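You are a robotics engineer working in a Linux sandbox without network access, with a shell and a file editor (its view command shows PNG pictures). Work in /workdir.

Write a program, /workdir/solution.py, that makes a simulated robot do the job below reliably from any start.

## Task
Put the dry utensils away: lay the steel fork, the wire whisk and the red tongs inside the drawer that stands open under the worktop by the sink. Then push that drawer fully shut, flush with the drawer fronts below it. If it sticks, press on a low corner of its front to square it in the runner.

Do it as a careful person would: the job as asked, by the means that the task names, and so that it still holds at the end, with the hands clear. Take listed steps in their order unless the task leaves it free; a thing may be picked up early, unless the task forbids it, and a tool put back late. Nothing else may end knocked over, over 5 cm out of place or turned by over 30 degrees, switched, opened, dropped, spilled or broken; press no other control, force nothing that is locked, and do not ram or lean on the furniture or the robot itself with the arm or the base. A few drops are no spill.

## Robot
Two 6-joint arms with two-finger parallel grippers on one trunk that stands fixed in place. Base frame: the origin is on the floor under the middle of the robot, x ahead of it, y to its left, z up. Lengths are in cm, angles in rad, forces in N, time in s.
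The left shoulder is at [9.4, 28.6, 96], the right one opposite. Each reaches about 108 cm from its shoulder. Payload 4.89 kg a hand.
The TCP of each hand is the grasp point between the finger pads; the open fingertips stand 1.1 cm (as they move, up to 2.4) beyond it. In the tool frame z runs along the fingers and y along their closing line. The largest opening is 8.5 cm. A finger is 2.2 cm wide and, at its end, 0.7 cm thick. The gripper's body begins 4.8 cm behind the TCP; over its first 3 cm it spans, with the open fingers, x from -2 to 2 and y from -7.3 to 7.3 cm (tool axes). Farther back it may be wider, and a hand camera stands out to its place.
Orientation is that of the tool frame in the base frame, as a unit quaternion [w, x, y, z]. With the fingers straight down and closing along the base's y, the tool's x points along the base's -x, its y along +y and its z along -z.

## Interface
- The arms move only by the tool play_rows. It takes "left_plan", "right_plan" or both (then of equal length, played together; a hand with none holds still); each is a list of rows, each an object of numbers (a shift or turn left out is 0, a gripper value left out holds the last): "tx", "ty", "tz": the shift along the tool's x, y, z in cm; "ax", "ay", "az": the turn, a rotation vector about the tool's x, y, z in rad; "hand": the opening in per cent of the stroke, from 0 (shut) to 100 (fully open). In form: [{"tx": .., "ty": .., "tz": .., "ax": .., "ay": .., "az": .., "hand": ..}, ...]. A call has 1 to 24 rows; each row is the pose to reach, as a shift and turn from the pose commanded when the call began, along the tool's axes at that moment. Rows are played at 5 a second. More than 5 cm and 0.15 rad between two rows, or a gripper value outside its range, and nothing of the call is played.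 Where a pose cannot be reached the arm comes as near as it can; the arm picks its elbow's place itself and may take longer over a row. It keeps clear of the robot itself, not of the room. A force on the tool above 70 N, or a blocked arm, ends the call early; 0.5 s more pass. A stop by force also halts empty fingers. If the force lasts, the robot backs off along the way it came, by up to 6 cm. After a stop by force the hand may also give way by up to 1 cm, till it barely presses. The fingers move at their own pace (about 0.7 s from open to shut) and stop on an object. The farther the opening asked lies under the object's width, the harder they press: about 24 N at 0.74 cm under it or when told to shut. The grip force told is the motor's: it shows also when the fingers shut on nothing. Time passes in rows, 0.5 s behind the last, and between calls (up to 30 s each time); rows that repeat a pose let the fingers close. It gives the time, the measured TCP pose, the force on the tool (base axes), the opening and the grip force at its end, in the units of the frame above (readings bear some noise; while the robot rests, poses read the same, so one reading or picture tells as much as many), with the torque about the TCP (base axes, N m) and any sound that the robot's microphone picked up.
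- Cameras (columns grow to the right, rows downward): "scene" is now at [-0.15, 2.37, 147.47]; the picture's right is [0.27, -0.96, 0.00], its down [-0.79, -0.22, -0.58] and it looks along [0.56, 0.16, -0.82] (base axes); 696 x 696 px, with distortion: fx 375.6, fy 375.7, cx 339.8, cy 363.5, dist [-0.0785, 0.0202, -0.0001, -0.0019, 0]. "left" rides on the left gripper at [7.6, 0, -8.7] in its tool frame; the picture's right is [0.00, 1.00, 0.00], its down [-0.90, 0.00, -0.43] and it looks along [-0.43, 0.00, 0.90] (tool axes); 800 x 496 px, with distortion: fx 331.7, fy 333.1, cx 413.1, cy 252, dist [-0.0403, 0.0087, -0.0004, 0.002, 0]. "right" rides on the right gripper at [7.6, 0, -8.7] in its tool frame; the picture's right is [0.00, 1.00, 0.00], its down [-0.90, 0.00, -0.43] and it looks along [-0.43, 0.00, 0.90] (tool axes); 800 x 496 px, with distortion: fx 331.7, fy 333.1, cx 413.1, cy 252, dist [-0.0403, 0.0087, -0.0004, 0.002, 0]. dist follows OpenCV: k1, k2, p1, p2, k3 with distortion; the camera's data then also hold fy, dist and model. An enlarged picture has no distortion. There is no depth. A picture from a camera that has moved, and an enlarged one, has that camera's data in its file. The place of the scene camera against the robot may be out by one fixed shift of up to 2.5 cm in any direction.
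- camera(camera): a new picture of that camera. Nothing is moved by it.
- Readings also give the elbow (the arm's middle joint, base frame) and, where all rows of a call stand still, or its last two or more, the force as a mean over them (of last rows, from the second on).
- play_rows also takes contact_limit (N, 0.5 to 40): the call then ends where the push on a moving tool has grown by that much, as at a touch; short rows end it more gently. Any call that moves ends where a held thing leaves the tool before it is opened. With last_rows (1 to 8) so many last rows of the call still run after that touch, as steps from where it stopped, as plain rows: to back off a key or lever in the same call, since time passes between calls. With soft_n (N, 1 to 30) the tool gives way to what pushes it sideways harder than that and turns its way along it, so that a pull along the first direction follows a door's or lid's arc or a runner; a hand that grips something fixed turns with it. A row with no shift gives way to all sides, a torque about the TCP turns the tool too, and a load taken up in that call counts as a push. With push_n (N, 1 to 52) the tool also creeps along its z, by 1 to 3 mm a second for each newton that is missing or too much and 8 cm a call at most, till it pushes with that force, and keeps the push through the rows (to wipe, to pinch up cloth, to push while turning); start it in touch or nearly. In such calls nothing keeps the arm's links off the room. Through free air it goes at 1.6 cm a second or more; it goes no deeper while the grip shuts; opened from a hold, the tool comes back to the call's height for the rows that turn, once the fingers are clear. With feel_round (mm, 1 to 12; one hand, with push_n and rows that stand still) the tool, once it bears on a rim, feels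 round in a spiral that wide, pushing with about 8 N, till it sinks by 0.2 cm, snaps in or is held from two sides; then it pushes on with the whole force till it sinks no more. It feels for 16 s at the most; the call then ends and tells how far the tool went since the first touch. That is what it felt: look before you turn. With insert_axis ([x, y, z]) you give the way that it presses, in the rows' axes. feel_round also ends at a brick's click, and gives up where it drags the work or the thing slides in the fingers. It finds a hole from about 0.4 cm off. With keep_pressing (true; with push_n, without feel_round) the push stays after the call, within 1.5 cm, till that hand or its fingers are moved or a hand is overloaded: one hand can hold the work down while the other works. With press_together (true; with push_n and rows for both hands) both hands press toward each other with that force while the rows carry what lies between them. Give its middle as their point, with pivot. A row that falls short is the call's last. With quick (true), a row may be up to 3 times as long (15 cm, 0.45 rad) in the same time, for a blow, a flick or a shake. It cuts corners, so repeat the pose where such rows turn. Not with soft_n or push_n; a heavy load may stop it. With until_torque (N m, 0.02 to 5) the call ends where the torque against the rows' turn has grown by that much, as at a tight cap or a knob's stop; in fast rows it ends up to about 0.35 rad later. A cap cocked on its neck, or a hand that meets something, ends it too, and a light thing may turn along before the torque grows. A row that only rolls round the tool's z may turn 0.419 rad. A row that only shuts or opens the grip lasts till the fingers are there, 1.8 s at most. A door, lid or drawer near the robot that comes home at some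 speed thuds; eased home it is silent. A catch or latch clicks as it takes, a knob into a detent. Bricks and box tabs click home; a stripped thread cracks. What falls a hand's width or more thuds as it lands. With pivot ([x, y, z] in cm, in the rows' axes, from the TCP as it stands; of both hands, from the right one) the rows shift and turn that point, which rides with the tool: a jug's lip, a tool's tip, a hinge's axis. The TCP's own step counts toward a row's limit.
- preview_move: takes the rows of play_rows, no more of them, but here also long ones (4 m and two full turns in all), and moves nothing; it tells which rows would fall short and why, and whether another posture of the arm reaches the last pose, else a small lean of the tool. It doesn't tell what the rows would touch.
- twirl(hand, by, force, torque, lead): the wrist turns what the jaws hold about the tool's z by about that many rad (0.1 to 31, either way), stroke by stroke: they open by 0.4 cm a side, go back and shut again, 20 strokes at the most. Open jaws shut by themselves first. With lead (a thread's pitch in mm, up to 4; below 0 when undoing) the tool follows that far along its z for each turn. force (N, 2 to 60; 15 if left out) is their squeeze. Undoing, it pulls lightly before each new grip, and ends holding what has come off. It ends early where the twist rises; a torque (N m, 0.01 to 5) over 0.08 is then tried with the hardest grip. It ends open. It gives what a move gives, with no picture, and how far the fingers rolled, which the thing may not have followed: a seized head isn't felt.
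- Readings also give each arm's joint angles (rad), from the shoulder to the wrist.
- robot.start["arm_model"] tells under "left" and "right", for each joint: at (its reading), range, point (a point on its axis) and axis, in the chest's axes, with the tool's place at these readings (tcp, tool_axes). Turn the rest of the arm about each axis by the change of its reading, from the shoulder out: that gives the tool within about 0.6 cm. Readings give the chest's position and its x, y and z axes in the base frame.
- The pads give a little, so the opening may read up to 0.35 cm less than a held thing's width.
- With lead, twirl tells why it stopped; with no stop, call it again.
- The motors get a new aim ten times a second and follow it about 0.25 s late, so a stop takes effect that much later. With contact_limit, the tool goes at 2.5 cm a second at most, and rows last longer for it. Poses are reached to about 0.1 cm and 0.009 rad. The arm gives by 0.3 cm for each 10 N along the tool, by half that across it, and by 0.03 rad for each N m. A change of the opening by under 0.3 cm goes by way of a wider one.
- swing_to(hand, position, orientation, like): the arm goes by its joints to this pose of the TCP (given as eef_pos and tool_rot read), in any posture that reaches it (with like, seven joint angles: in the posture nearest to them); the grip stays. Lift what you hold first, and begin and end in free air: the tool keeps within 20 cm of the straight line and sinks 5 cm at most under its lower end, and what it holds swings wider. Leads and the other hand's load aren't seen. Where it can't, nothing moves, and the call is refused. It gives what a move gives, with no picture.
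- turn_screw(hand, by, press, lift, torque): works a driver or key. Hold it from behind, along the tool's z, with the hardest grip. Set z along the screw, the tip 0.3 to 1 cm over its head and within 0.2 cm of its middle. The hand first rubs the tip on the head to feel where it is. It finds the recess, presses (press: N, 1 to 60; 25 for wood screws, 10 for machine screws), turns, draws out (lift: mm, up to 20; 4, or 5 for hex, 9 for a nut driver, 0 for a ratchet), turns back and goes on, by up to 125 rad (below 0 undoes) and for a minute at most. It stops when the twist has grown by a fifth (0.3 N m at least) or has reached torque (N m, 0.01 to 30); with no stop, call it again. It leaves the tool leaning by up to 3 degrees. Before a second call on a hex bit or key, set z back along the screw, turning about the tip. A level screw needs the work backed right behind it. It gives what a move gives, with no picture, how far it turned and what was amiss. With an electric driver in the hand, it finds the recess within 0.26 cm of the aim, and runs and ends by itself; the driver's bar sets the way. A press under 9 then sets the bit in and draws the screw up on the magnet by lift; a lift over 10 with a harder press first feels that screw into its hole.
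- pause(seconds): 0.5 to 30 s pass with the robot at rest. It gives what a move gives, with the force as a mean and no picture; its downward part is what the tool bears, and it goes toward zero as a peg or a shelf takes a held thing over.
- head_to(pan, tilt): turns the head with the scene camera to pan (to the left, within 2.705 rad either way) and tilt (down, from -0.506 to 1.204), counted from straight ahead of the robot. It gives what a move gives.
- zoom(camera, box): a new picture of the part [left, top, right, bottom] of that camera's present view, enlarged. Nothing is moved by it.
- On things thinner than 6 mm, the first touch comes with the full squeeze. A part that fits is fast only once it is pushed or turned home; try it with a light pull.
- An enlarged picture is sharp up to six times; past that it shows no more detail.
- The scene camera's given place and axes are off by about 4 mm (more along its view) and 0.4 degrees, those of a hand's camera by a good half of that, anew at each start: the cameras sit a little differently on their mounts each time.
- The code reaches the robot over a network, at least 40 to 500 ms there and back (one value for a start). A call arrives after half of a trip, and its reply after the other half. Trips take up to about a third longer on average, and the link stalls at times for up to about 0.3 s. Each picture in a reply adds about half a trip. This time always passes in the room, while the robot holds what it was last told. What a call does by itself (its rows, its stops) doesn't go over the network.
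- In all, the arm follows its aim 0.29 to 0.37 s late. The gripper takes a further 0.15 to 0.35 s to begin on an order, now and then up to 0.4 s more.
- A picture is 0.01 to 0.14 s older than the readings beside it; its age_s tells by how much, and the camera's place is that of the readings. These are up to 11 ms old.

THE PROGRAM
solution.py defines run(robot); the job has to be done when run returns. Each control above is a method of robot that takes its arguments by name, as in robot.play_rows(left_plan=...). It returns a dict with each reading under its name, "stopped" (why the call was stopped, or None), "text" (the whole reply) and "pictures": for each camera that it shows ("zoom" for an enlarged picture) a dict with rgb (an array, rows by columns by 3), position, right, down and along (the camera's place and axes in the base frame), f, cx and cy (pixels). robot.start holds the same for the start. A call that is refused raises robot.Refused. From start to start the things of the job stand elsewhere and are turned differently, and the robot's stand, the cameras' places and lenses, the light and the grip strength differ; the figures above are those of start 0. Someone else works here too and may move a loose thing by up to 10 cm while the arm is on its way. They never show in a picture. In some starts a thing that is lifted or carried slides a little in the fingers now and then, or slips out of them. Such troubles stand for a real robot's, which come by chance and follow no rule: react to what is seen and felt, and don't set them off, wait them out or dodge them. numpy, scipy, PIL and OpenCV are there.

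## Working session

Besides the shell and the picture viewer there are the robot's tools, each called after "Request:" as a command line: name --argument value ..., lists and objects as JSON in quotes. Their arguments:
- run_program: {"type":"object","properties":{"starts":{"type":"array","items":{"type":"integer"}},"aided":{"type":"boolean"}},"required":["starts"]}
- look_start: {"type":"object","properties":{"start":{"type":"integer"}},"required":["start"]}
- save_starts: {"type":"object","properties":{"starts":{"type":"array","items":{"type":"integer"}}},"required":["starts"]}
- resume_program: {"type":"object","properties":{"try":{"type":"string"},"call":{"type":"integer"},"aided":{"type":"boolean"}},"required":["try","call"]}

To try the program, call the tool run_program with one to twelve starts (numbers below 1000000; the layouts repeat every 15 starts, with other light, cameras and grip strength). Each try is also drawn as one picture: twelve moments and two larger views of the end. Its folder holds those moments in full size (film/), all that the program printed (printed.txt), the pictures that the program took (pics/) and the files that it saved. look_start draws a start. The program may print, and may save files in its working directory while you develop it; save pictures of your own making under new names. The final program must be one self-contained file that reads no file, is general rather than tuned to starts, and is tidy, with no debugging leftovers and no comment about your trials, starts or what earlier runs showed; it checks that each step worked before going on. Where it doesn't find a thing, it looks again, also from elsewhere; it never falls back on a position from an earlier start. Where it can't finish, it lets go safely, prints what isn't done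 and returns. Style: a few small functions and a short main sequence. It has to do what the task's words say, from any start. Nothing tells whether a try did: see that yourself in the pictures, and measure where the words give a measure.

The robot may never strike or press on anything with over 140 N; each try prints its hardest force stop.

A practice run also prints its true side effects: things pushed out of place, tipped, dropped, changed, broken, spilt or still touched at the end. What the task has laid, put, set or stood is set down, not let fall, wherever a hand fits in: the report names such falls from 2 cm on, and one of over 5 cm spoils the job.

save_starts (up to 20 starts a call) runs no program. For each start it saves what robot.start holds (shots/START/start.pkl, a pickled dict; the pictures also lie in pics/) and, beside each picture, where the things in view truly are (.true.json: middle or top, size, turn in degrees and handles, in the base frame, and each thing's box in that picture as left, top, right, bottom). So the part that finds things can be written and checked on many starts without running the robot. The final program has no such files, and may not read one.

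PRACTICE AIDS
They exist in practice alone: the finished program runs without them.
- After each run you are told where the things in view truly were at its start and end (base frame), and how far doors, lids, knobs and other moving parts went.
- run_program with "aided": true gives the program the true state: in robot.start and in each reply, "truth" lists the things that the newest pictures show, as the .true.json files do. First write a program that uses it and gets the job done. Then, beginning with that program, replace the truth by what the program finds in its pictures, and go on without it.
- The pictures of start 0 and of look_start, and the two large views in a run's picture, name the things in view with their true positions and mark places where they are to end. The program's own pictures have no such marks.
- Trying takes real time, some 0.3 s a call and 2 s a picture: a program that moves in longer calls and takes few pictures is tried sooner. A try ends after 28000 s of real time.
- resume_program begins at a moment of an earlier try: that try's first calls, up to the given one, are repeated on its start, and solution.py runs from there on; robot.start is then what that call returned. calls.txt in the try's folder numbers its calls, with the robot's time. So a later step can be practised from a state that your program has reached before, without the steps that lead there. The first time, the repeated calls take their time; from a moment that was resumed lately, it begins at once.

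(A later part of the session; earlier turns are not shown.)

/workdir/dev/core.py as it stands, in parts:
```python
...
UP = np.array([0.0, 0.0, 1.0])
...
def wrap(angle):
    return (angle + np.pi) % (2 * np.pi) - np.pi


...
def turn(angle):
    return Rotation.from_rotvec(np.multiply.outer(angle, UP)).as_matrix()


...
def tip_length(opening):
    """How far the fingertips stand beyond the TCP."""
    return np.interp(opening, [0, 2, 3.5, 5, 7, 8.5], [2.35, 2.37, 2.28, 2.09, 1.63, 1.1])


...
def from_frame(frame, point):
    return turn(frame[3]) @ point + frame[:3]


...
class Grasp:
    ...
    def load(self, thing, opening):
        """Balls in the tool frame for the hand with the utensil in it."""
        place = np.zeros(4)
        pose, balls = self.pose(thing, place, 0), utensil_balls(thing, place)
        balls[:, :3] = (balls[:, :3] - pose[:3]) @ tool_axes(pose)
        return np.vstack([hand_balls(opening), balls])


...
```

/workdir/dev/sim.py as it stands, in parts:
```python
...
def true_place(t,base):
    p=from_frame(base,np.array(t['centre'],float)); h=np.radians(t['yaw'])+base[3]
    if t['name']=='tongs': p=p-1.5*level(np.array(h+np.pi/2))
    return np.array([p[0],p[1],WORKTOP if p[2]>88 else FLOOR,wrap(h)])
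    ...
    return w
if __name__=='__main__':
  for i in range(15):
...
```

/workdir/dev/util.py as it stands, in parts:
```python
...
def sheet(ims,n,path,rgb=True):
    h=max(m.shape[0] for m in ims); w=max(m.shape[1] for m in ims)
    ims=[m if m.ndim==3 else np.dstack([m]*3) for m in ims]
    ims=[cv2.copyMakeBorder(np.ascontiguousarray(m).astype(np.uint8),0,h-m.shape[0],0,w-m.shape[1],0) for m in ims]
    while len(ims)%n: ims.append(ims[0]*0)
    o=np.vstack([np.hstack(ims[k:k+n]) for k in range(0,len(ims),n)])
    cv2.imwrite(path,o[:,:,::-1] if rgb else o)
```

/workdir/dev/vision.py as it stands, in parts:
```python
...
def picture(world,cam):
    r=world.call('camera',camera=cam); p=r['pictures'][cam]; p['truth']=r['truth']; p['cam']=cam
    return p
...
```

View /workdir/pics/a.png

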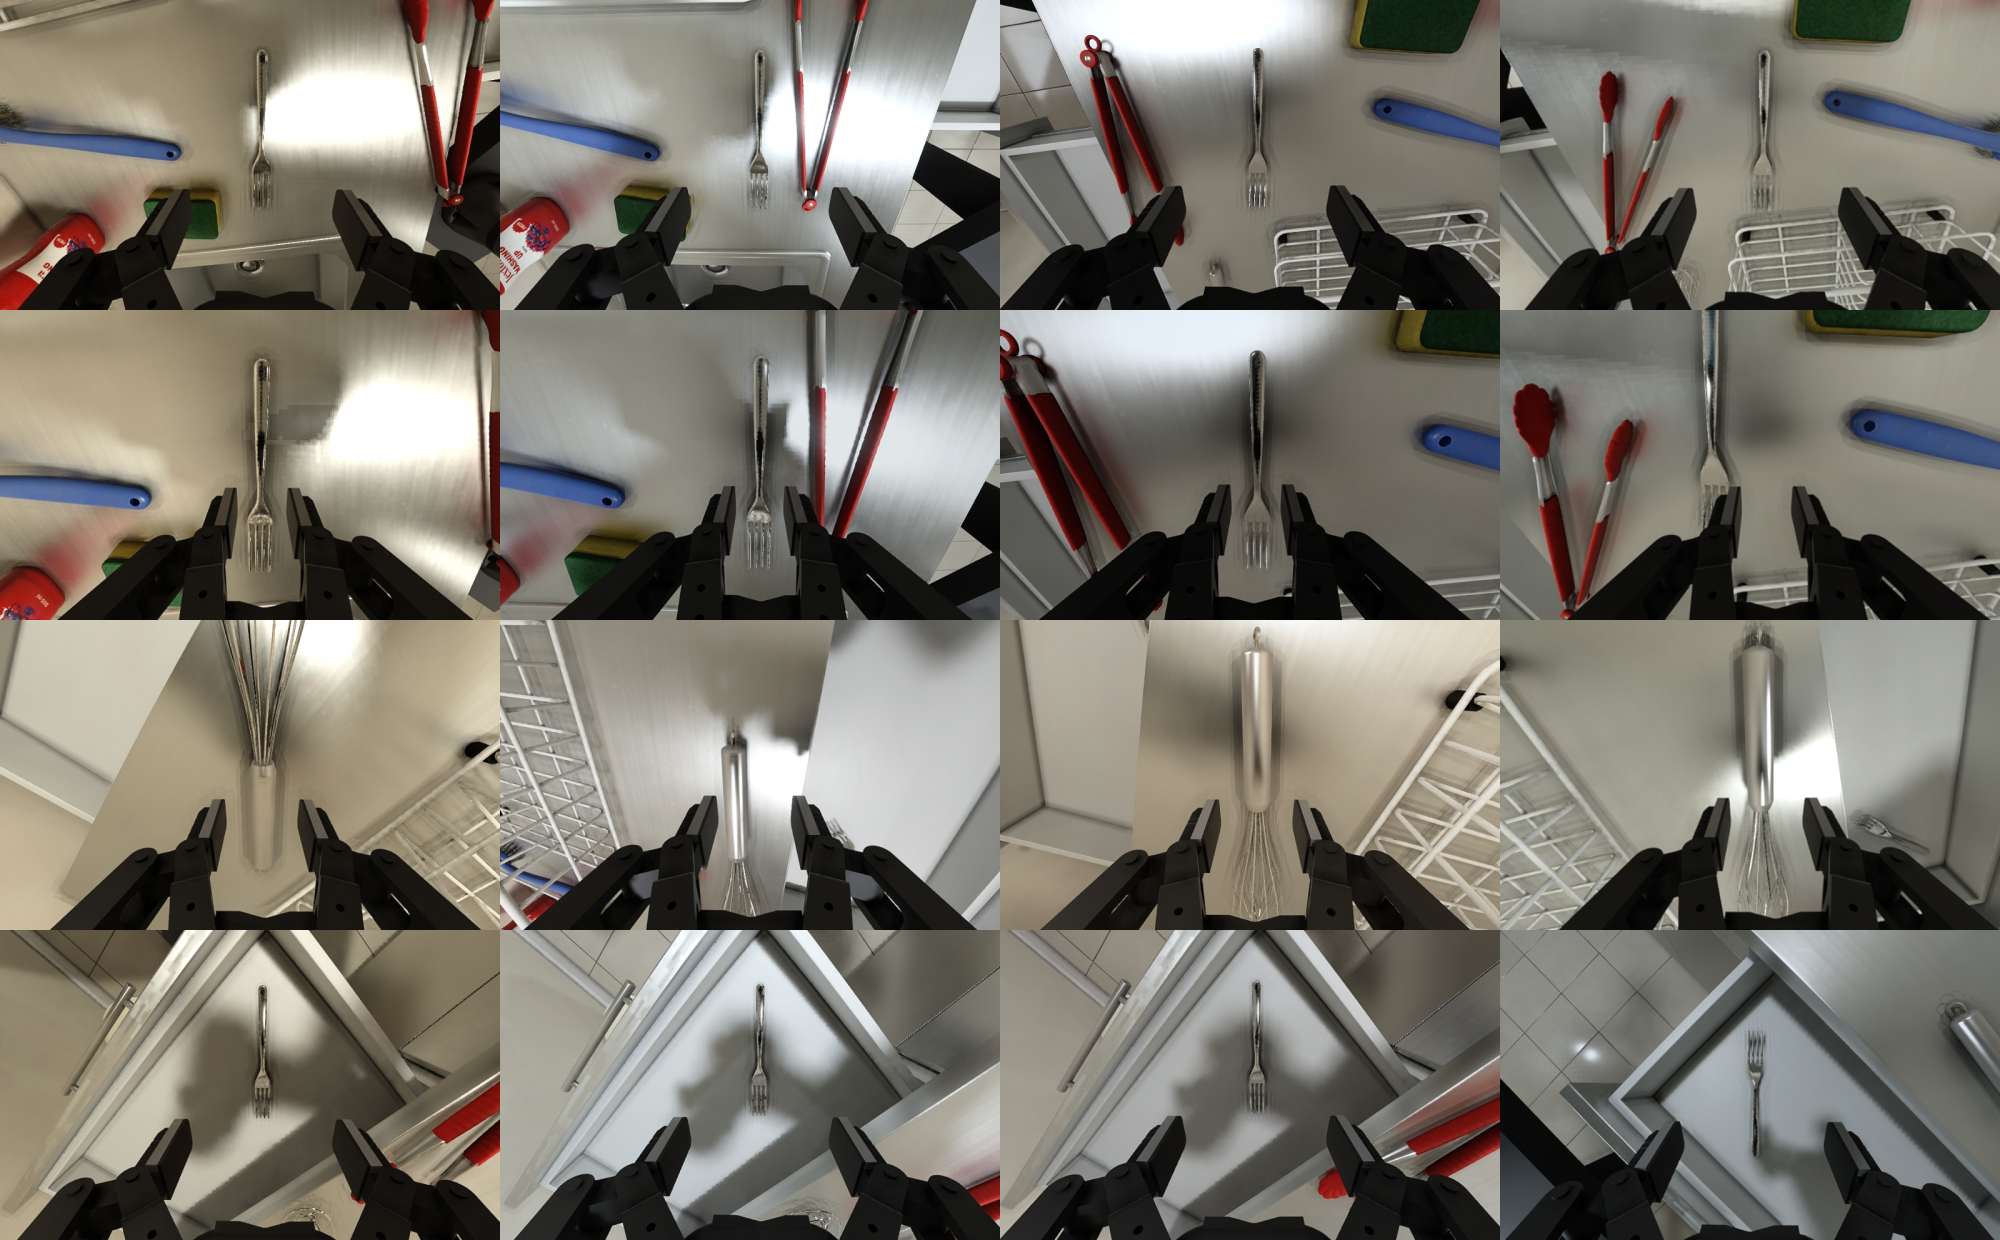

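View /workdir/pics/b.png

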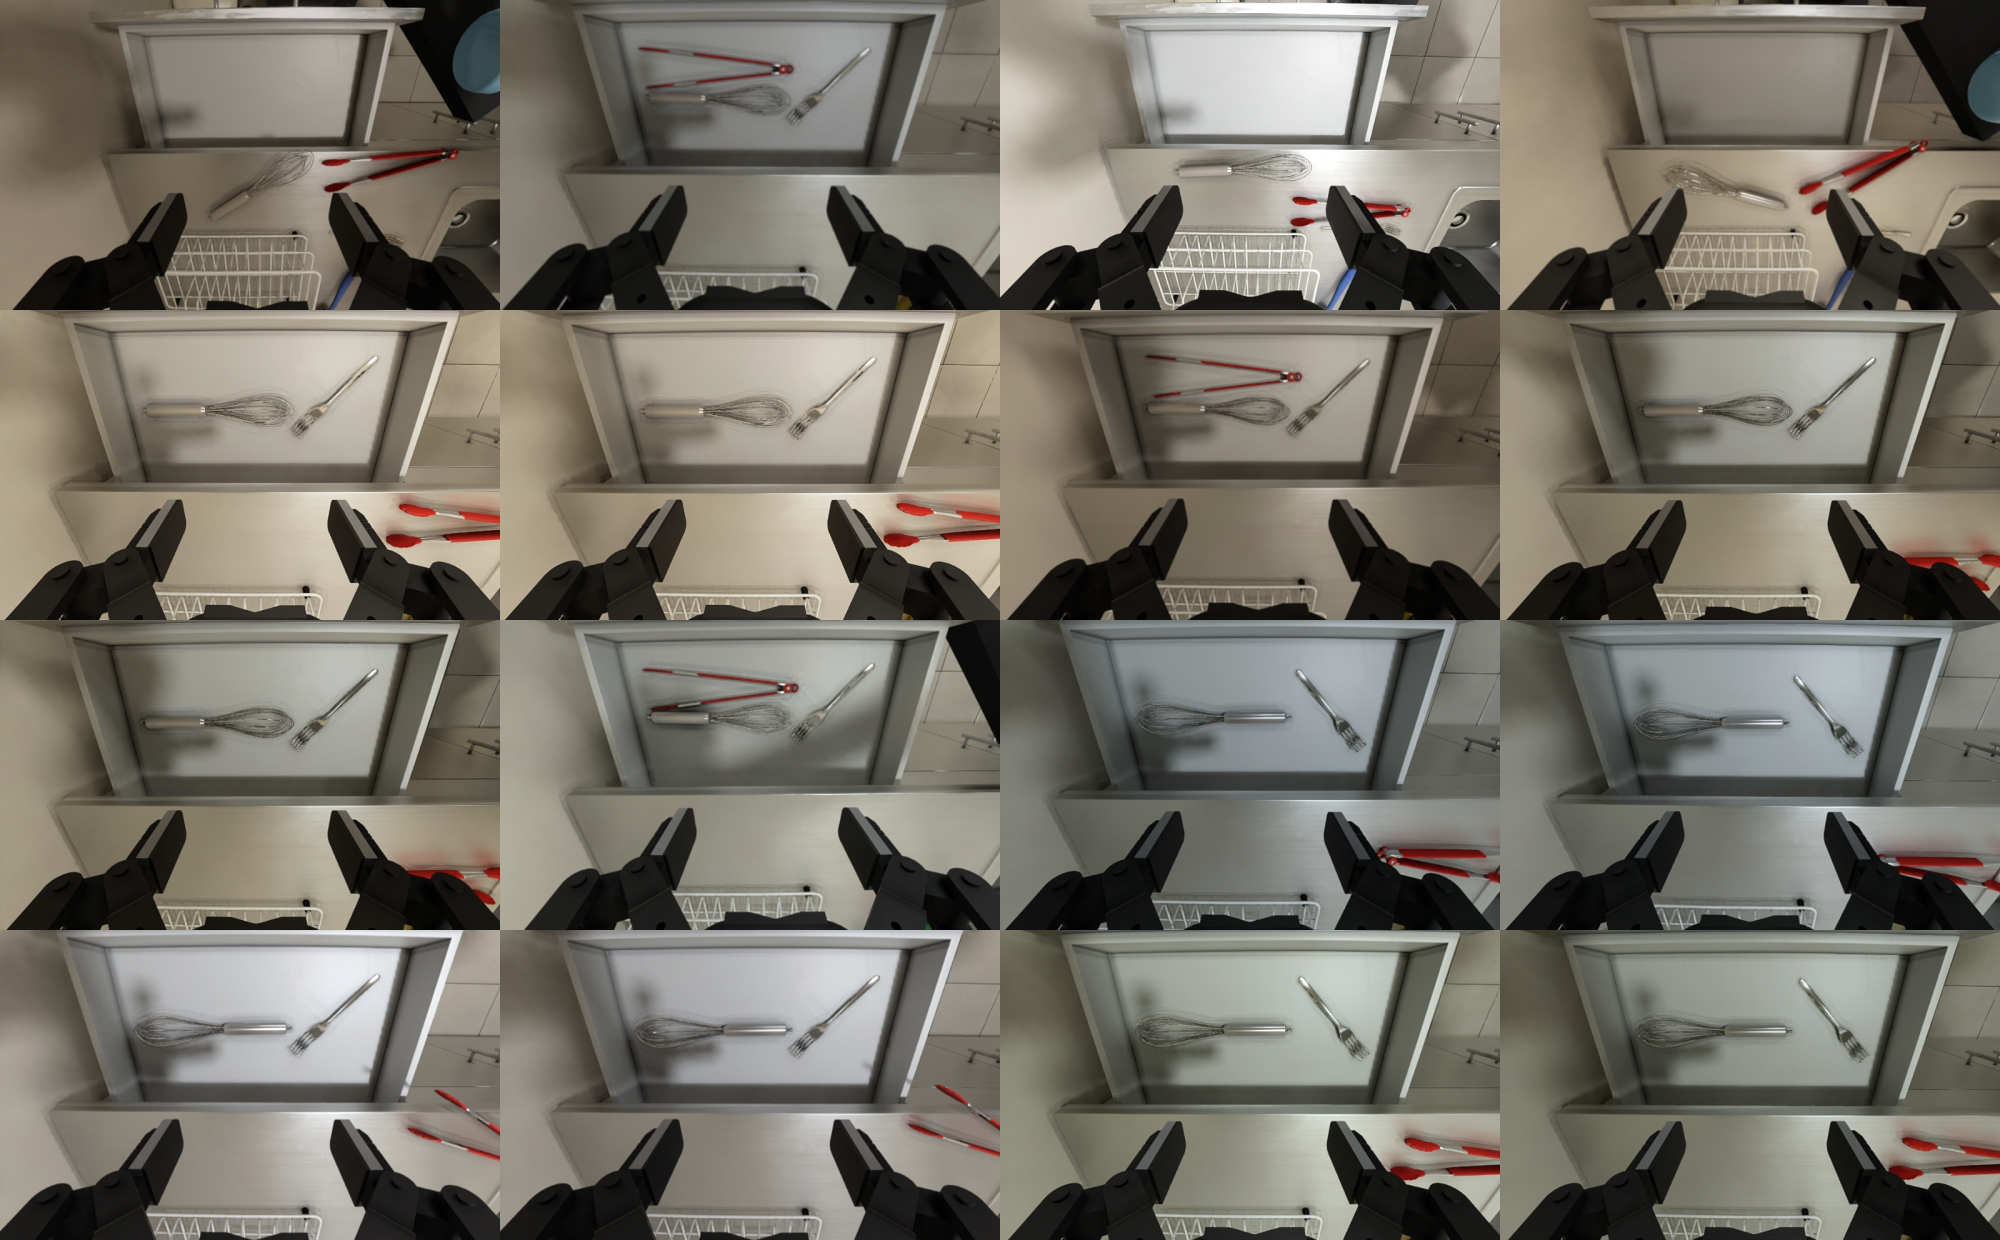

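View /workdir/pics/c.png

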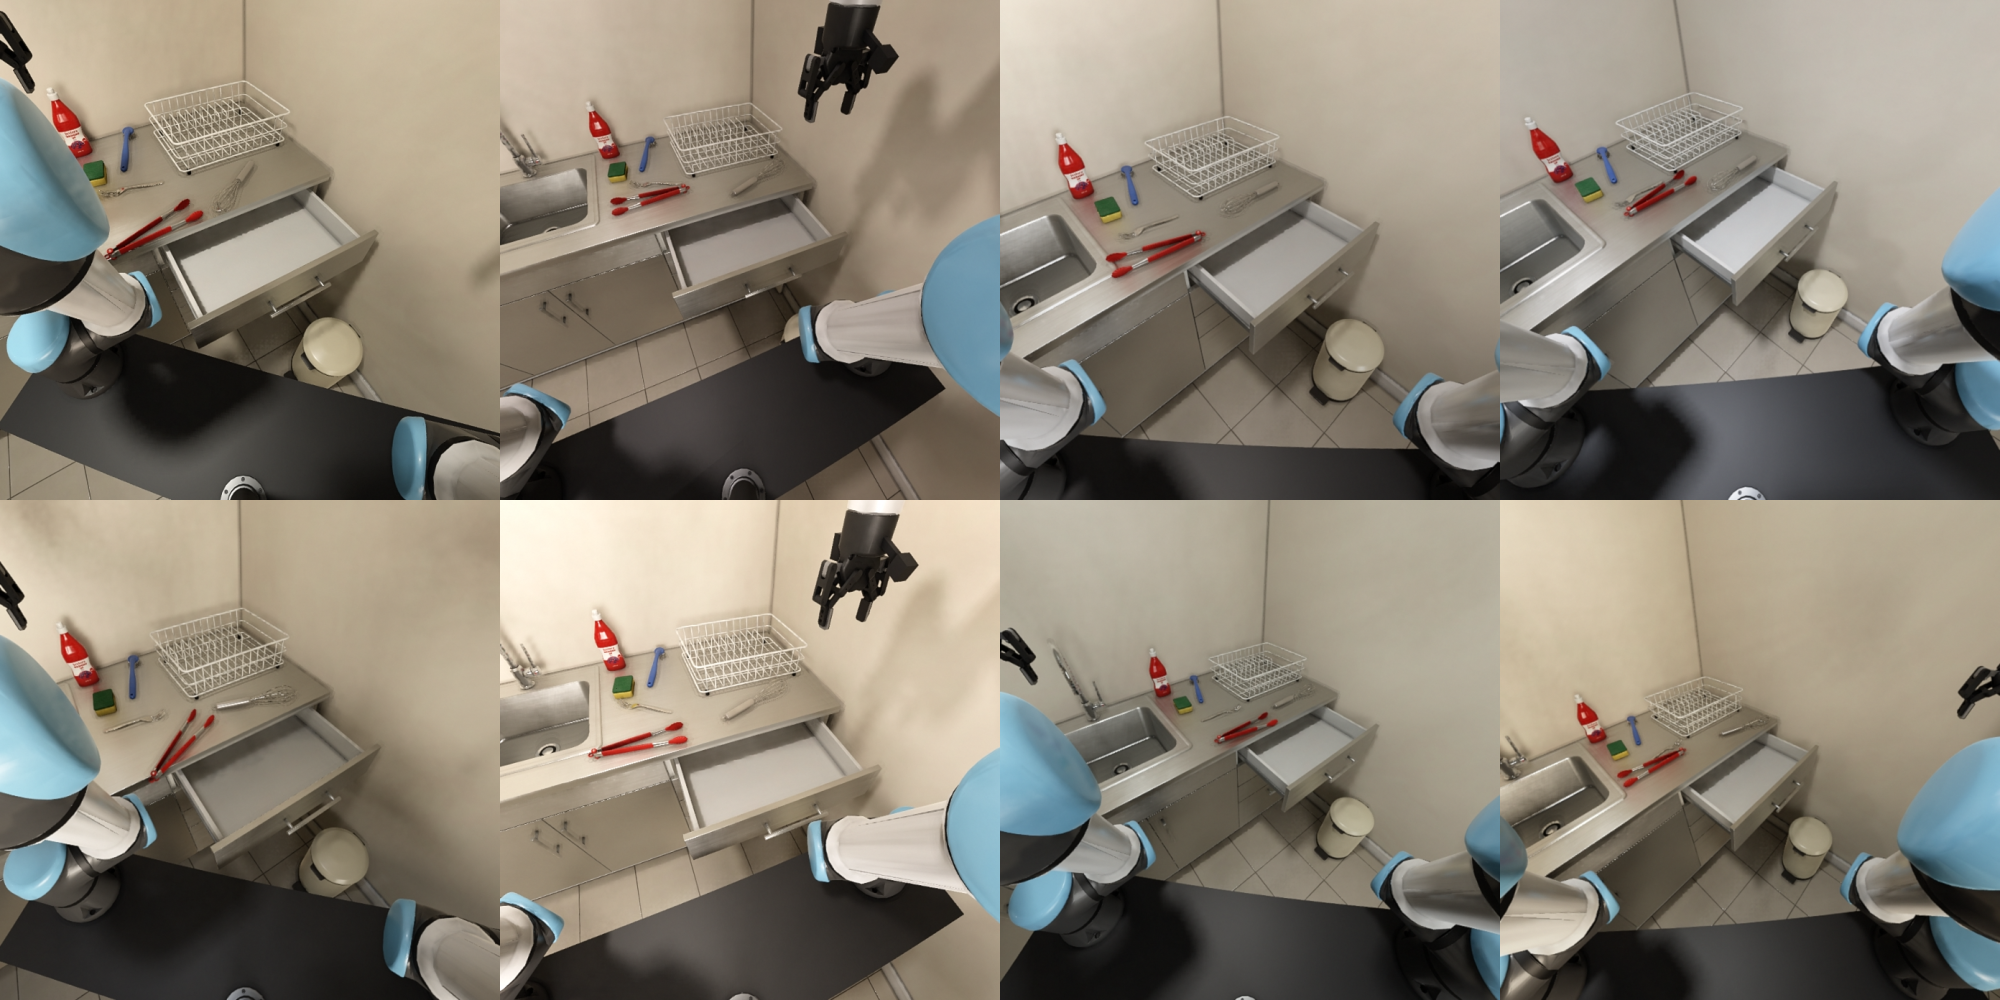

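```bash
cd /workdir/dev; cat > sight.py <<'E'
from core import *
from numpy.lib.stride_tricks import sliding_window_view
from scipy.ndimage import maximum_filter
TAU=0.02

# ---------------------------------------------------------------- seeing

def strokes(lines, weight, red=False, spacing=0.7):
    """Marks [x, y, z, direction, weight for an edge, weight for red] along polylines."""
    marks = []
    for line in map(np.array, lines):
        for a, b in zip(line, line[1:]):
            count = max(round(np.linalg.norm(b - a) / spacing), 1)
            marks += [[*(a + (b - a) * (k + 0.5) / count), np.arctan2(*(b - a)[1::-1]), not red, red] for k in range(count)]
    return np.array(marks) * [1, 1, 1, 1, weight / len(marks), weight / len(marks)]


def mirrored(*lines):
    return [np.multiply(line, [1, side, 1]) for line in lines for side in (1, -1)]


class Picture:
    def __init__(self, data, opening=None):
        self.data = data
        rgb = data['rgb'].astype(np.float32) + 8
        shade = cv2.GaussianBlur(np.log(rgb.sum(-1)), (0, 0), 0.7)
        down, across = np.gradient(shade)
        red = np.clip((np.log(rgb[..., 0] / rgb[..., 1:].max(-1)) - 0.6) / 0.4, 0, 1)
        self.layers = np.dstack([across**2, across * down, down**2, red])
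        self.clear = np.ones(shade.shape, np.float32)
        if opening is not None:
            for hull in hand_outline(opening):
                cv2.fillConvexPoly(self.clear, cv2.convexHull(self.lens(hull).astype(np.int32)), 0)

    def lens(self, seen):
        """Pixels for points in the camera's frame."""
        data = self.data
        x, y = np.clip(np.moveaxis(seen[..., :2] / np.maximum(seen[..., 2:], 0.1), -1, 0), -2, 2)
        k1, k2, p1, p2, k3 = data.get('dist', np.zeros(5))
        r2 = x * x + y * y
        radial = 1 + r2 * (k1 + r2 * (k2 + r2 * k3))
        return np.stack([data['cx'] + data['f'] * (x * radial + 2 * p1 * x * y + p2 * (r2 + 2 * x * x)),
                         data['cy'] + data.get('fy', data['f']) * (y * radial + 2 * p2 * x * y + p1 * (r2 + 2 * y * y))], -1).astype(np.float32)

    def eye(self, base):
        return from_frame(base, self.data['position'])

    def pixels(self, base, points):
        axes = turn(base[3]) @ np.column_stack([self.data[name] for name in ('right', 'down', 'along')])
        return self.lens((points - self.eye(base)) @ axes)

    def flattened(self, base, grid, heights, cell, shown=None):
        """For each height, maps over the grid: edge direction (two), redness, and what is in view."""
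        eye = self.eye(base)
        distance = 1.15 * (eye[2] - heights.mean())
        layers = cv2.GaussianBlur(self.layers, (0, 0), max(0.4 * cell * self.data['f'] / distance, 0.7))
        maps = []
        for height in heights:
            points = grid + UP * height
            pixels = self.pixels(base, points)
            uu, uv, vv, red = cv2.split(cv2.remap(layers, pixels, None, cv2.INTER_LINEAR))
            clear = cv2.remap(self.clear, pixels, None, cv2.INTER_NEAREST)
            if shown is not None:
                clear *= shown(points, eye)
            by_y, by_x = np.gradient(pixels, axis=(0, 1))
            u, v = np.moveaxis(by_x + 1j * by_y, -1, 0)
            direction = -(uu * u * u + 2 * uv * u * v + vv * v * v)
            total = uu * abs(u)**2 + 2 * uv * (u * v.conj()).real + vv * abs(v)**2
            edge = direction / (total + 1e-9) * (uu + vv) / (uu + vv + TAU**2)
            maps.append(np.stack([edge.real, edge.imag, red, np.ones_like(red)]) * clear)
        return np.array(maps, np.float32)


CAM_AT = np.array([7.6, 0, -8.7]); CAM_AXES = np.array([[0, 1, 0], [-0.90, 0, -0.43], [-0.43, 0, 0.90]]).T
def hand_outline(opening):
    gap, tip = opening / 2, tip_length(opening)
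    parts = [[(x, side * y, z) for x in (-1.4, 1.4) for y, z in part] for side in (-1, 1) for part in (
        [(gap - 0.25, tip + 0.3), (gap + 1.1, tip + 0.3), (gap - 0.25, tip - 4.2), (gap + 1.7, tip - 4.2)],
        [(gap, tip - 3.6), (gap + 2.6, tip - 3.6), (7.6, -6.2), (1.5, -7)])]
    parts.append([(x, y, z) for x in (-2, 2.2) for y in (-4, 4) for z in (-6, -8)])
    return [(np.array(part) - CAM_AT) @ CAM_AXES for part in parts]


def scores(picture, base, marks, xs, ys, z, headings, shown=None, least=0.7):
    """How well the marks fit the picture for each heading, y and x of their origin."""
    cell = xs[1] - xs[0]
    reach = int(np.linalg.norm(marks[:, :2], axis=1).max() / cell) + 2
    x, y = np.meshgrid(*(v[0] + cell * np.arange(-reach, len(v) + reach) for v in (xs, ys)))
    heights, layer = np.unique(np.round(marks[:, 2] / 0.4) * 0.4, return_inverse=True)
    maps = picture.flattened(base, np.dstack([x, y, np.zeros_like(x)]), z + heights, cell, shown)
    windows = sliding_window_view(maps, (len(ys), len(xs)), axis=(2, 3))
    result = []
    for heading in headings:
        column, row, _ = np.round(marks[:, :3] @ turn(heading).T / cell).astype(int).T + reach
        angle = 2 * (marks[:, 3] + heading)
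        weights = np.float32([marks[:, 4] * np.cos(angle), marks[:, 4] * np.sin(angle), marks[:, 5], np.maximum(marks[:, 4:].sum(1), 0)])
        sums = np.einsum('ck,kcyx->cyx', weights, windows[layer, :, row, column])
        result.append(sums[:3].sum(0) / np.maximum(sums[3], least * weights[3].sum()))
    return np.array(result)


def match(picture, base, marks, area, z, headings=(-np.pi, np.pi), cell=0.5, shown=None, least=0.7, keep=6, all=False):
    """The score and place of the best fit of the marks within the area [x0, x1, y0, y1]."""
    step = 1.5 * cell / np.linalg.norm(marks[:, :2], axis=1).max()
    xs, ys, angles = np.arange(*area[:2], cell), np.arange(*area[2:], cell), np.arange(*headings, 2 * step)
    coarse = scores(picture, base, marks, xs, ys, z, angles, shown, least)
    peaks = np.argwhere(coarse == maximum_filter(coarse, 5))
    fits = []
    for h, row, column in peaks[np.argsort(-coarse[tuple(peaks.T)])[:keep]]:
        near = np.linspace(-2, 2, 13)
        x, y, angle = xs[column] + cell * near, ys[row] + cell * near, angles[h] + step * near[::2] * 0.75
        fine = scores(picture, base, marks, x, y, z, angle, shown, least)
        h, row, column = np.unravel_index(fine.argmax(), fine.shape)
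        fits.append((fine.max(), np.array([x[column], y[row], z, wrap(angle[h])])))
    return fits if all else max(fits, key=lambda fit: fit[0])
E
cat > t3.py <<'E'
from sight import *; from data import *; import util
idx=pickle.load(open('idx.pkl','rb'))
ims=[]
for tag in ['survey','hover5 fork','hover5 whisk','hover5 tongs','held fork','held tongs']:
  for f in [f for f,t in idx if t==tag][1:9:4]:
    p=load(f); P=Picture(p,p['width']); im=p['rgb'].copy()
    im[...,1]=np.where(P.clear>0,im[...,1],im[...,1]//2+100)
    ims.append(cv2.resize(im,(500,310),interpolation=cv2.INTER_AREA))
util.sheet(ims,4,'/workdir/pics/a.png')
E
python t3.py
```

```text
(no output)
```

View /workdir/pics/a.png

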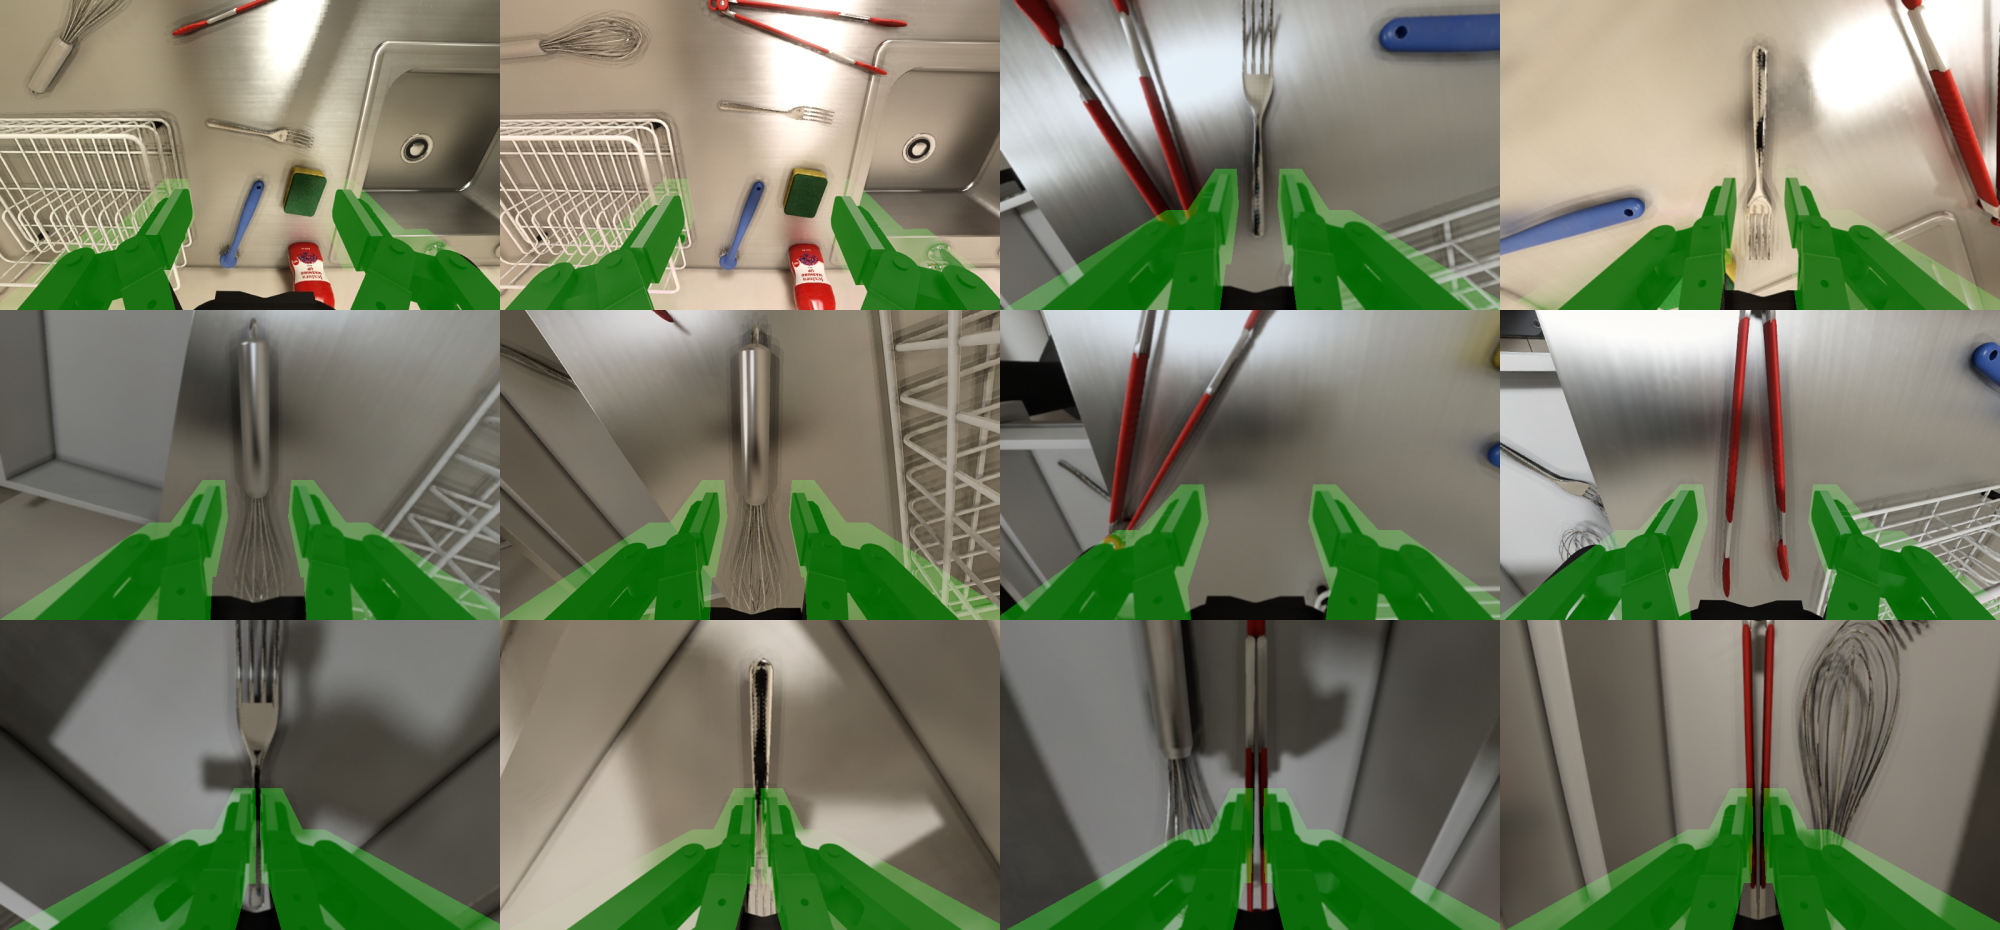

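```bash
cd /workdir/dev; python - <<'E'
s=open('sight.py').read()
s=s.replace("    parts.append([(x, y, z) for x in (-2, 2.2) for y in (-4, 4) for z in (-6, -8)])\n","")
s=s.replace("        if opening is not None:\n","        if opening is not None:\n            self.clear[int(0.9 * len(shade)):] = 0\n")
open('sight.py','w').write(s)
E
cat > t4.py <<'E'
from sight import *; from data import *; import util, sim
idx=pickle.load(open('idx.pkl','rb'))
out=[]
for th in (FORK,WHISK,TONGS):
  for tags in (['hover13 '+th.name,'laid '+th.name],['survey']):
    acc=0;n=0
    for f,t in idx:
        if t not in tags: continue
        p=load(f); T={x['name']:x for x in p['truth']}
        if th.name not in T: continue
        pl=sim.true_place(T[th.name],p['base']); 
        if t=='survey' and pl[2]<88: continue
        b=p['base']; b2=np.array([*(turn(-pl[3])@(b[:3]-pl[:3])),b[3]-pl[3]])
        P=Picture(p,p['width'])
        x,y=np.meshgrid(np.arange(-17,17.01,.05),np.arange(-4.5,4.51,.05))
        pr=np.array(th.profile); z=np.interp(x,pr[:,0],pr[:,2])
        m=P.flattened(b2,np.dstack([x,y,z]),np.array([0.]),.05)[0]
        acc=acc+m;n+=1
    m=acc[:3]/np.maximum(acc[3],1)
    im=np.dstack([np.clip(m[0],0,1),np.clip(np.abs(m[1]),0,1) if th is not TONGS else m[2],np.clip(-m[0]*2,0,1)])*255
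    for k in range(-16,17,2): im[:8,int((k+17)*20)]=255
    for k in range(-4,5): im[int((k+4.5)*20),:8]=255
    out.append(im); print(th.name,n)
util.sheet(out,2,'/workdir/pics/a.png')
E
python t4.py
```

```text
fork 33
fork 32
whisk 30
whisk 32
tongs 45
tongs 90
```

View /workdir/pics/a.png

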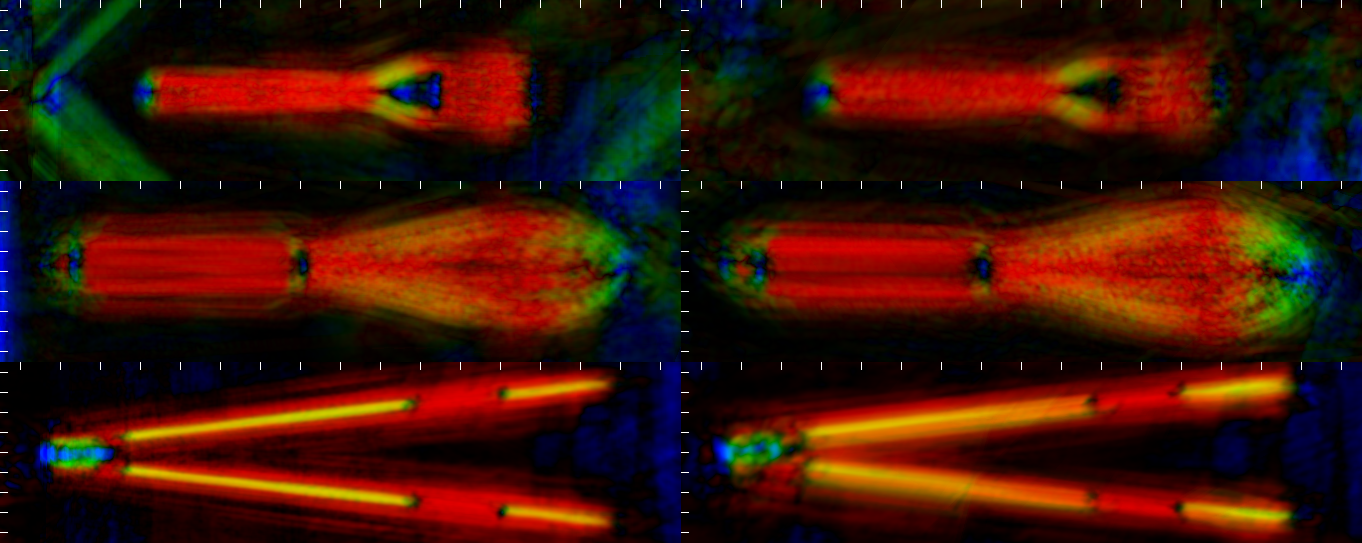

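```bash
cd /workdir/dev; cat >> sight.py <<'E'


def along(thing, xs, across=1.0, beside=0.0):
    """A line that follows the utensil's outline, or a share of it, at these xs."""
    x, half, height = np.transpose(thing.profile)
    return np.column_stack([xs, across * np.interp(xs, x, half) + beside, np.interp(xs, x, height)])

MARKS = {
 FORK: np.vstack([
    strokes(mirrored(along(FORK, [-9.2, -5, 1.4], 0.9)), 0.35),
    strokes(mirrored(along(FORK, [1.8, 4.0])), 0.25, spacing=0.5),
    strokes(mirrored(along(FORK, [5.4, 7, 9.4]), along(FORK, [5.4, 7, 9.4], 0.33)), 0.3),
    strokes([[(-9.6, -0.3, 0.3), (-9.6, 0.3, 0.3)]], 0.1),
    strokes(mirrored(along(FORK, [-9, 1, 4.3, 9], beside=1.3)), -0.4, spacing=1.0),
    strokes(mirrored([(-12, 0.4, 0.3), (-10, 0.4, 0.3)], [(10.6, 0.7, 2), (12.4, 0.7, 2)], [(3.4, 0.05, 0.6), (4.8, 0.4, 0.4)]), -0.4)]),
 WHISK: np.vstack([
    strokes(mirrored(along(WHISK, [-12.6, -2.6])), 0.3),
    strokes(mirrored(*(along(WHISK, [-1, 2, 7, 10, 12.5, 14.0], share) for share in (0.3, 0.6, 0.9))), 0.6, spacing=1.2),
    strokes([[(x, -0.5, z), (x, 0.5, z)] for x, z in ((-13, 1.2), (-1.9, 2.2))], 0.1),
    strokes(mirrored(along(WHISK, [-12.6, -2.2, -1, 2, 7, 10, 12.5], beside=1.6)), -0.4, spacing=1.2),
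    strokes(mirrored([(-15.5, 1, 1), (-13.5, 1, 1)], [(13.5, 2.4, 2.8), (15.5, 2.4, 2.8)], [(15, 0.7, 2.8), (16, 0.7, 2.8)]), -0.3)]),
 TONGS: np.vstack([
    strokes(mirrored([(-10.3, 0.82, 1.5), (3.5, 2.33, 1.5)]), 0.55, red=True),
    strokes(mirrored([(8.4, 2.85, 1.5), (13, 3.3, 1.5)]), 0.35, red=True),
    strokes(mirrored([(-14, 0.2, 1.9), (-12.2, 0.2, 1.9)]), 0.1, red=True),
    strokes(mirrored([(4.4, 2.43, 1.5), (7.4, 2.75, 1.5)], [(13.9, 3.4, 1.5), (15.4, 3.55, 1.5)]), -0.3, red=True),
    strokes(mirrored([(-10, 2.6, 1.5), (12, 5.0, 1.5)], [(2, 0.5, 1.5), (12, 1.3, 1.5)]), -0.4, red=True, spacing=1.2)]),
}

def on_worktop(points, eye):
    return points[..., 1] > -12

def in_drawer(out):
    def shown(points, eye):
        crossing = lambda z: points + (eye - points) * (z - points[..., 2:]) / (eye[2] - points[..., 2:])
        return ((crossing(WORKTOP)[..., 1] < 0) & (np.abs(crossing(RIM)[..., 0]) < INNER) & (np.abs(points[..., 0]) < INNER)
                & (crossing(FRONT_TOP)[..., 1] > OVERHANG - out + 1.8) & (points[..., 1] > OVERHANG - out + 3))
    return shown
WORK_AREA=(-52, 26, 0, 40); DRAWER_AREA=(-24, 24, -22, 4)
E
cat > ev.py <<'E'
import sys,time; import sight; from sight import *; from data import *; import util, sim
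from multiprocessing import Pool
cv2.setNumThreads(1)
idx=pickle.load(open('idx.pkl','rb'))
def vis(P,b,th,pl,shown):
    m=MARKS[th]; m=m[m[:,4:].sum(1)>0]; pts=m[:,:3]@turn(pl[3]).T+pl[:3]
    c=cv2.remap(P.clear,P.pixels(b,pts)[None],None,cv2.INTER_NEAREST)[0]*shown(pts,P.eye(b)); w=m[:,4:].sum(1)
    return (c*w).sum()/w.sum()
def one(a):
    f,tag,names=a; p=load(f); P=Picture(p,p['width']); b=p['base']; res=[]
    for th in (FORK,WHISK,TONGS):
        if th.name not in names or th.name not in p['all']: continue
        if tag.startswith('held'): continue
        pl=sim.true_place(p['all'][th.name],b)
        for z,area,shown in [(WORKTOP,WORK_AREA,on_worktop),(FLOOR,DRAWER_AREA,in_drawer(30))]:
            if z==FLOOR and tag.split()[0] not in('drawer','laid'): continue
            if z==WORKTOP and tag.split()[0] in('laid',): continue
            t=time.time(); fits=match(P,b,MARKS[th],area,z,shown=shown,all=True); t=time.time()-t
            v=vis(P,b,th,pl,shown) if pl[2]==z else 0
            good=[(s,q) for s,q in fits if pl[2]==z and np.hypot(*(q-pl)[:2])<2.5 and abs(wrap(q[3]-pl[3]))<.25]
            bad=[(s,q) for s,q in fits if not any(q is g for _,g in good)]
            g=max(good,key=lambda x:x[0]) if good else (0,None); bd=max(bad,key=lambda x:x[0]) if bad else (0,None)
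            err=None if g[1] is None else np.array([*((g[1]-pl)[:3]@turn(pl[3]))[:2],np.degrees(wrap(g[1][3]-pl[3]))])
            res.append(dict(f=f,tag=tag,th=th.name,z=z,v=v,good=g[0],bad=bd[0],err=err,badpl=bd[1],pl=pl,t=t))
    return res
def report(R):
    for th in ('fork','whisk','tongs'):
        r=[x for x in R if x['th']==th]
        if not r: continue
        for key in sorted({(x['tag'].split()[0],x['z']) for x in r}):
            q=[x for x in r if (x['tag'].split()[0],x['z'])==key]; v=[x for x in q if x['v']>.75]
            g=np.array([x['good'] for x in v] or [0]); bd=np.array([x['bad'] for x in q]); e=np.array([x['err'] for x in v if x['err'] is not None] or [[0,0,0]])
            print(th,key,len(v),len(q),'good',np.percentile(g,[0,10,50]).round(2),'bad',np.percentile(bd,[50,90,100]).round(2),'wrong',sum(x['bad']>x['good'] for x in v),'errmax',np.abs(e).max(0).round(2),'mean',e.mean(0).round(2))
    print('time',np.mean([x['t'] for x in R]))
if __name__=='__main__':
    sight.TAU=float(sys.argv[1]); names=sys.argv[2]; step=int(sys.argv[3])
    jobs=[(f,t,names) for f,t in idx if t!='scene'][::step]
    with Pool(2) as pool: R=sum(pool.map(one,jobs),[])
    pickle.dump(R,open('R.pkl','wb')); report(R)
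E
export OMP_NUM_THREADS=1 OPENBLAS_NUM_THREADS=1; time python ev.py 0.035 fork,whisk,tongs 4
```

```text
fork ('drawer', 76.8) 10 12 good [0.58 0.59 0.72] bad [0.7  0.74 0.81] wrong 4 errmax [0.47 0.54 0.64] mean [-0.22 -0.1   0.22]
fork ('drawer', 91.0) 0 12 good [0. 0. 0.] bad [0.57 0.7  0.74] wrong 0 errmax [0 0 0] mean [0. 0. 0.]
fork ('hover13', 91.0) 4 16 good [0.64 0.67 0.74] bad [0.59 0.69 0.79] wrong 1 errmax [0.76 0.54 1.36] mean [-0.23  0.21  0.53]
fork ('hover5', 91.0) 2 13 good [0.76 0.76 0.78] bad [0.52 0.6  0.66] wrong 0 errmax [0.66 0.24 1.41] mean [ 0.3   0.19 -0.7 ]
fork ('laid', 76.8) 6 8 good [0.   0.   0.35] bad [0.6  0.71 0.74] wrong 3 errmax [0.4  0.68 1.91] mean [-0.26  0.21  0.73]
fork ('survey', 91.0) 12 27 good [0. 0. 0.] bad [0.71 0.76 0.86] wrong 9 errmax [0.82 0.42 2.36] mean [-0.28  0.09 -0.77]
whisk ('drawer', 76.8) 10 12 good [0.   0.   0.57] bad [0.73 0.81 0.83] wrong 10 errmax [1.08 1.42 6.18] mean [-0.1  -0.31  2.63]
whisk ('drawer', 91.0) 1 12 good [0. 0. 0.] bad [0.45 0.61 0.62] wrong 1 errmax [0 0 0] mean [0. 0. 0.]
whisk ('hover13', 91.0) 3 16 good [0.56 0.57 0.6 ] bad [0.49 0.59 0.63] wrong 1 errmax [0.68 0.44 0.33] mean [-0.34 -0.25  0.12]
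whisk ('hover5', 91.0) 1 13 good [0.68 0.68 0.68] bad [0.41 0.47 0.54] wrong 0 errmax [0.32 0.   1.79] mean [-0.32  0.    1.79]
whisk ('laid', 76.8) 5 8 good [0.   0.   0.57] bad [0.57 0.76 0.82] wrong 3 errmax [0.34 0.79 3.77] mean [-0.17 -0.15 -1.51]
whisk ('survey', 91.0) 8 27 good [0.   0.39 0.66] bad [0.67 0.72 0.76] wrong 4 errmax [0.66 0.52 1.52] mean [-0.12 -0.14  0.27]
tongs ('drawer', 76.8) 1 12 good [0.67 0.67 0.67] bad [0.   0.   0.43] wrong 0 errmax [0.2  0.14 0.37] mean [-0.2  -0.14 -0.37]
tongs ('drawer', 91.0) 1 12 good [0.98 0.98 0.98] bad [0.41 0.47 0.48] wrong 0 errmax [0.21 0.01 1.23] mean [-0.21  0.01 -1.23]
tongs ('hover13', 91.0) 11 16 good [0.62 0.74 0.83] bad [0.43 0.55 0.56] wrong 0 errmax [1.16 0.21 1.44] mean [-0.41 -0.   -0.19]
tongs ('hover5', 91.0) 5 13 good [0.84 0.86 0.89] bad [0.5  0.59 0.61] wrong 0 errmax [0.47 0.21 0.33] mean [-0.27  0.03 -0.06]
tongs ('laid', 76.8) 3 8 good [0.7  0.71 0.79] bad [0.   0.5  0.55] wrong 0 errmax [0.78 0.7  0.37] mean [-0.57  0.35 -0.37]
tongs ('survey', 91.0) 12 27 good [0.43 0.63 0.7 ] bad [0.4  0.5  0.57] wrong 0 errmax [0.78 1.46 6.85] mean [-0.3   0.12 -0.69]
time 0.3766455614205563
real	0m52.026s
user	1m42.156s
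sys	0m0.309s
```

```bash
cd /workdir/dev; cat > show.py <<'E'
import sys; from sight import *; from data import *; import util
R=pickle.load(open('R.pkl','rb')); TH={t.name:t for t in (FORK,WHISK,TONGS)}
def draw(p,th,pl,col,im):
    P=Picture(p); m=MARKS[th]; m=m[m[:,4:].sum(1)>0]
    for u,v in P.pixels(p['base'],m[:,:3]@turn(pl[3]).T+pl[:3]): cv2.circle(im,(int(u),int(v)),2,col,-1)
ims=[]
for name in sys.argv[1].split(','):
    r=[x for x in R if x['th']==name]
    if sys.argv[2]=='bad': r=sorted(r,key=lambda x:-x['bad'])
    elif sys.argv[2]=='wrong': r=sorted([x for x in r if x['v']>.75],key=lambda x:x['good']-x['bad'])
    else: r=sorted([x for x in r if x['v']>.75],key=lambda x:x['good'])
    for x in r[::int(sys.argv[4]) if len(sys.argv)>4 else 1][:int(sys.argv[3])]:
        p=load(x['f']); im=p['rgb'].copy()
        if sys.argv[2]!='good' and x['badpl'] is not None: draw(p,TH[name],x['badpl'],(255,0,255),im)
        cv2.putText(im,'%s %s g%.2f b%.2f z%d'%(x['f'][18:],name,x['good'],x['bad'],x['z']),(5,485),0,.7,(0,255,0),2)
        ims.append(cv2.resize(im,(480,298),interpolation=cv2.INTER_AREA))
util.sheet(ims,4,'/workdir/pics/a.png')
E
python show.py fork,whisk bad 8 2
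```

```text
(no output)
```

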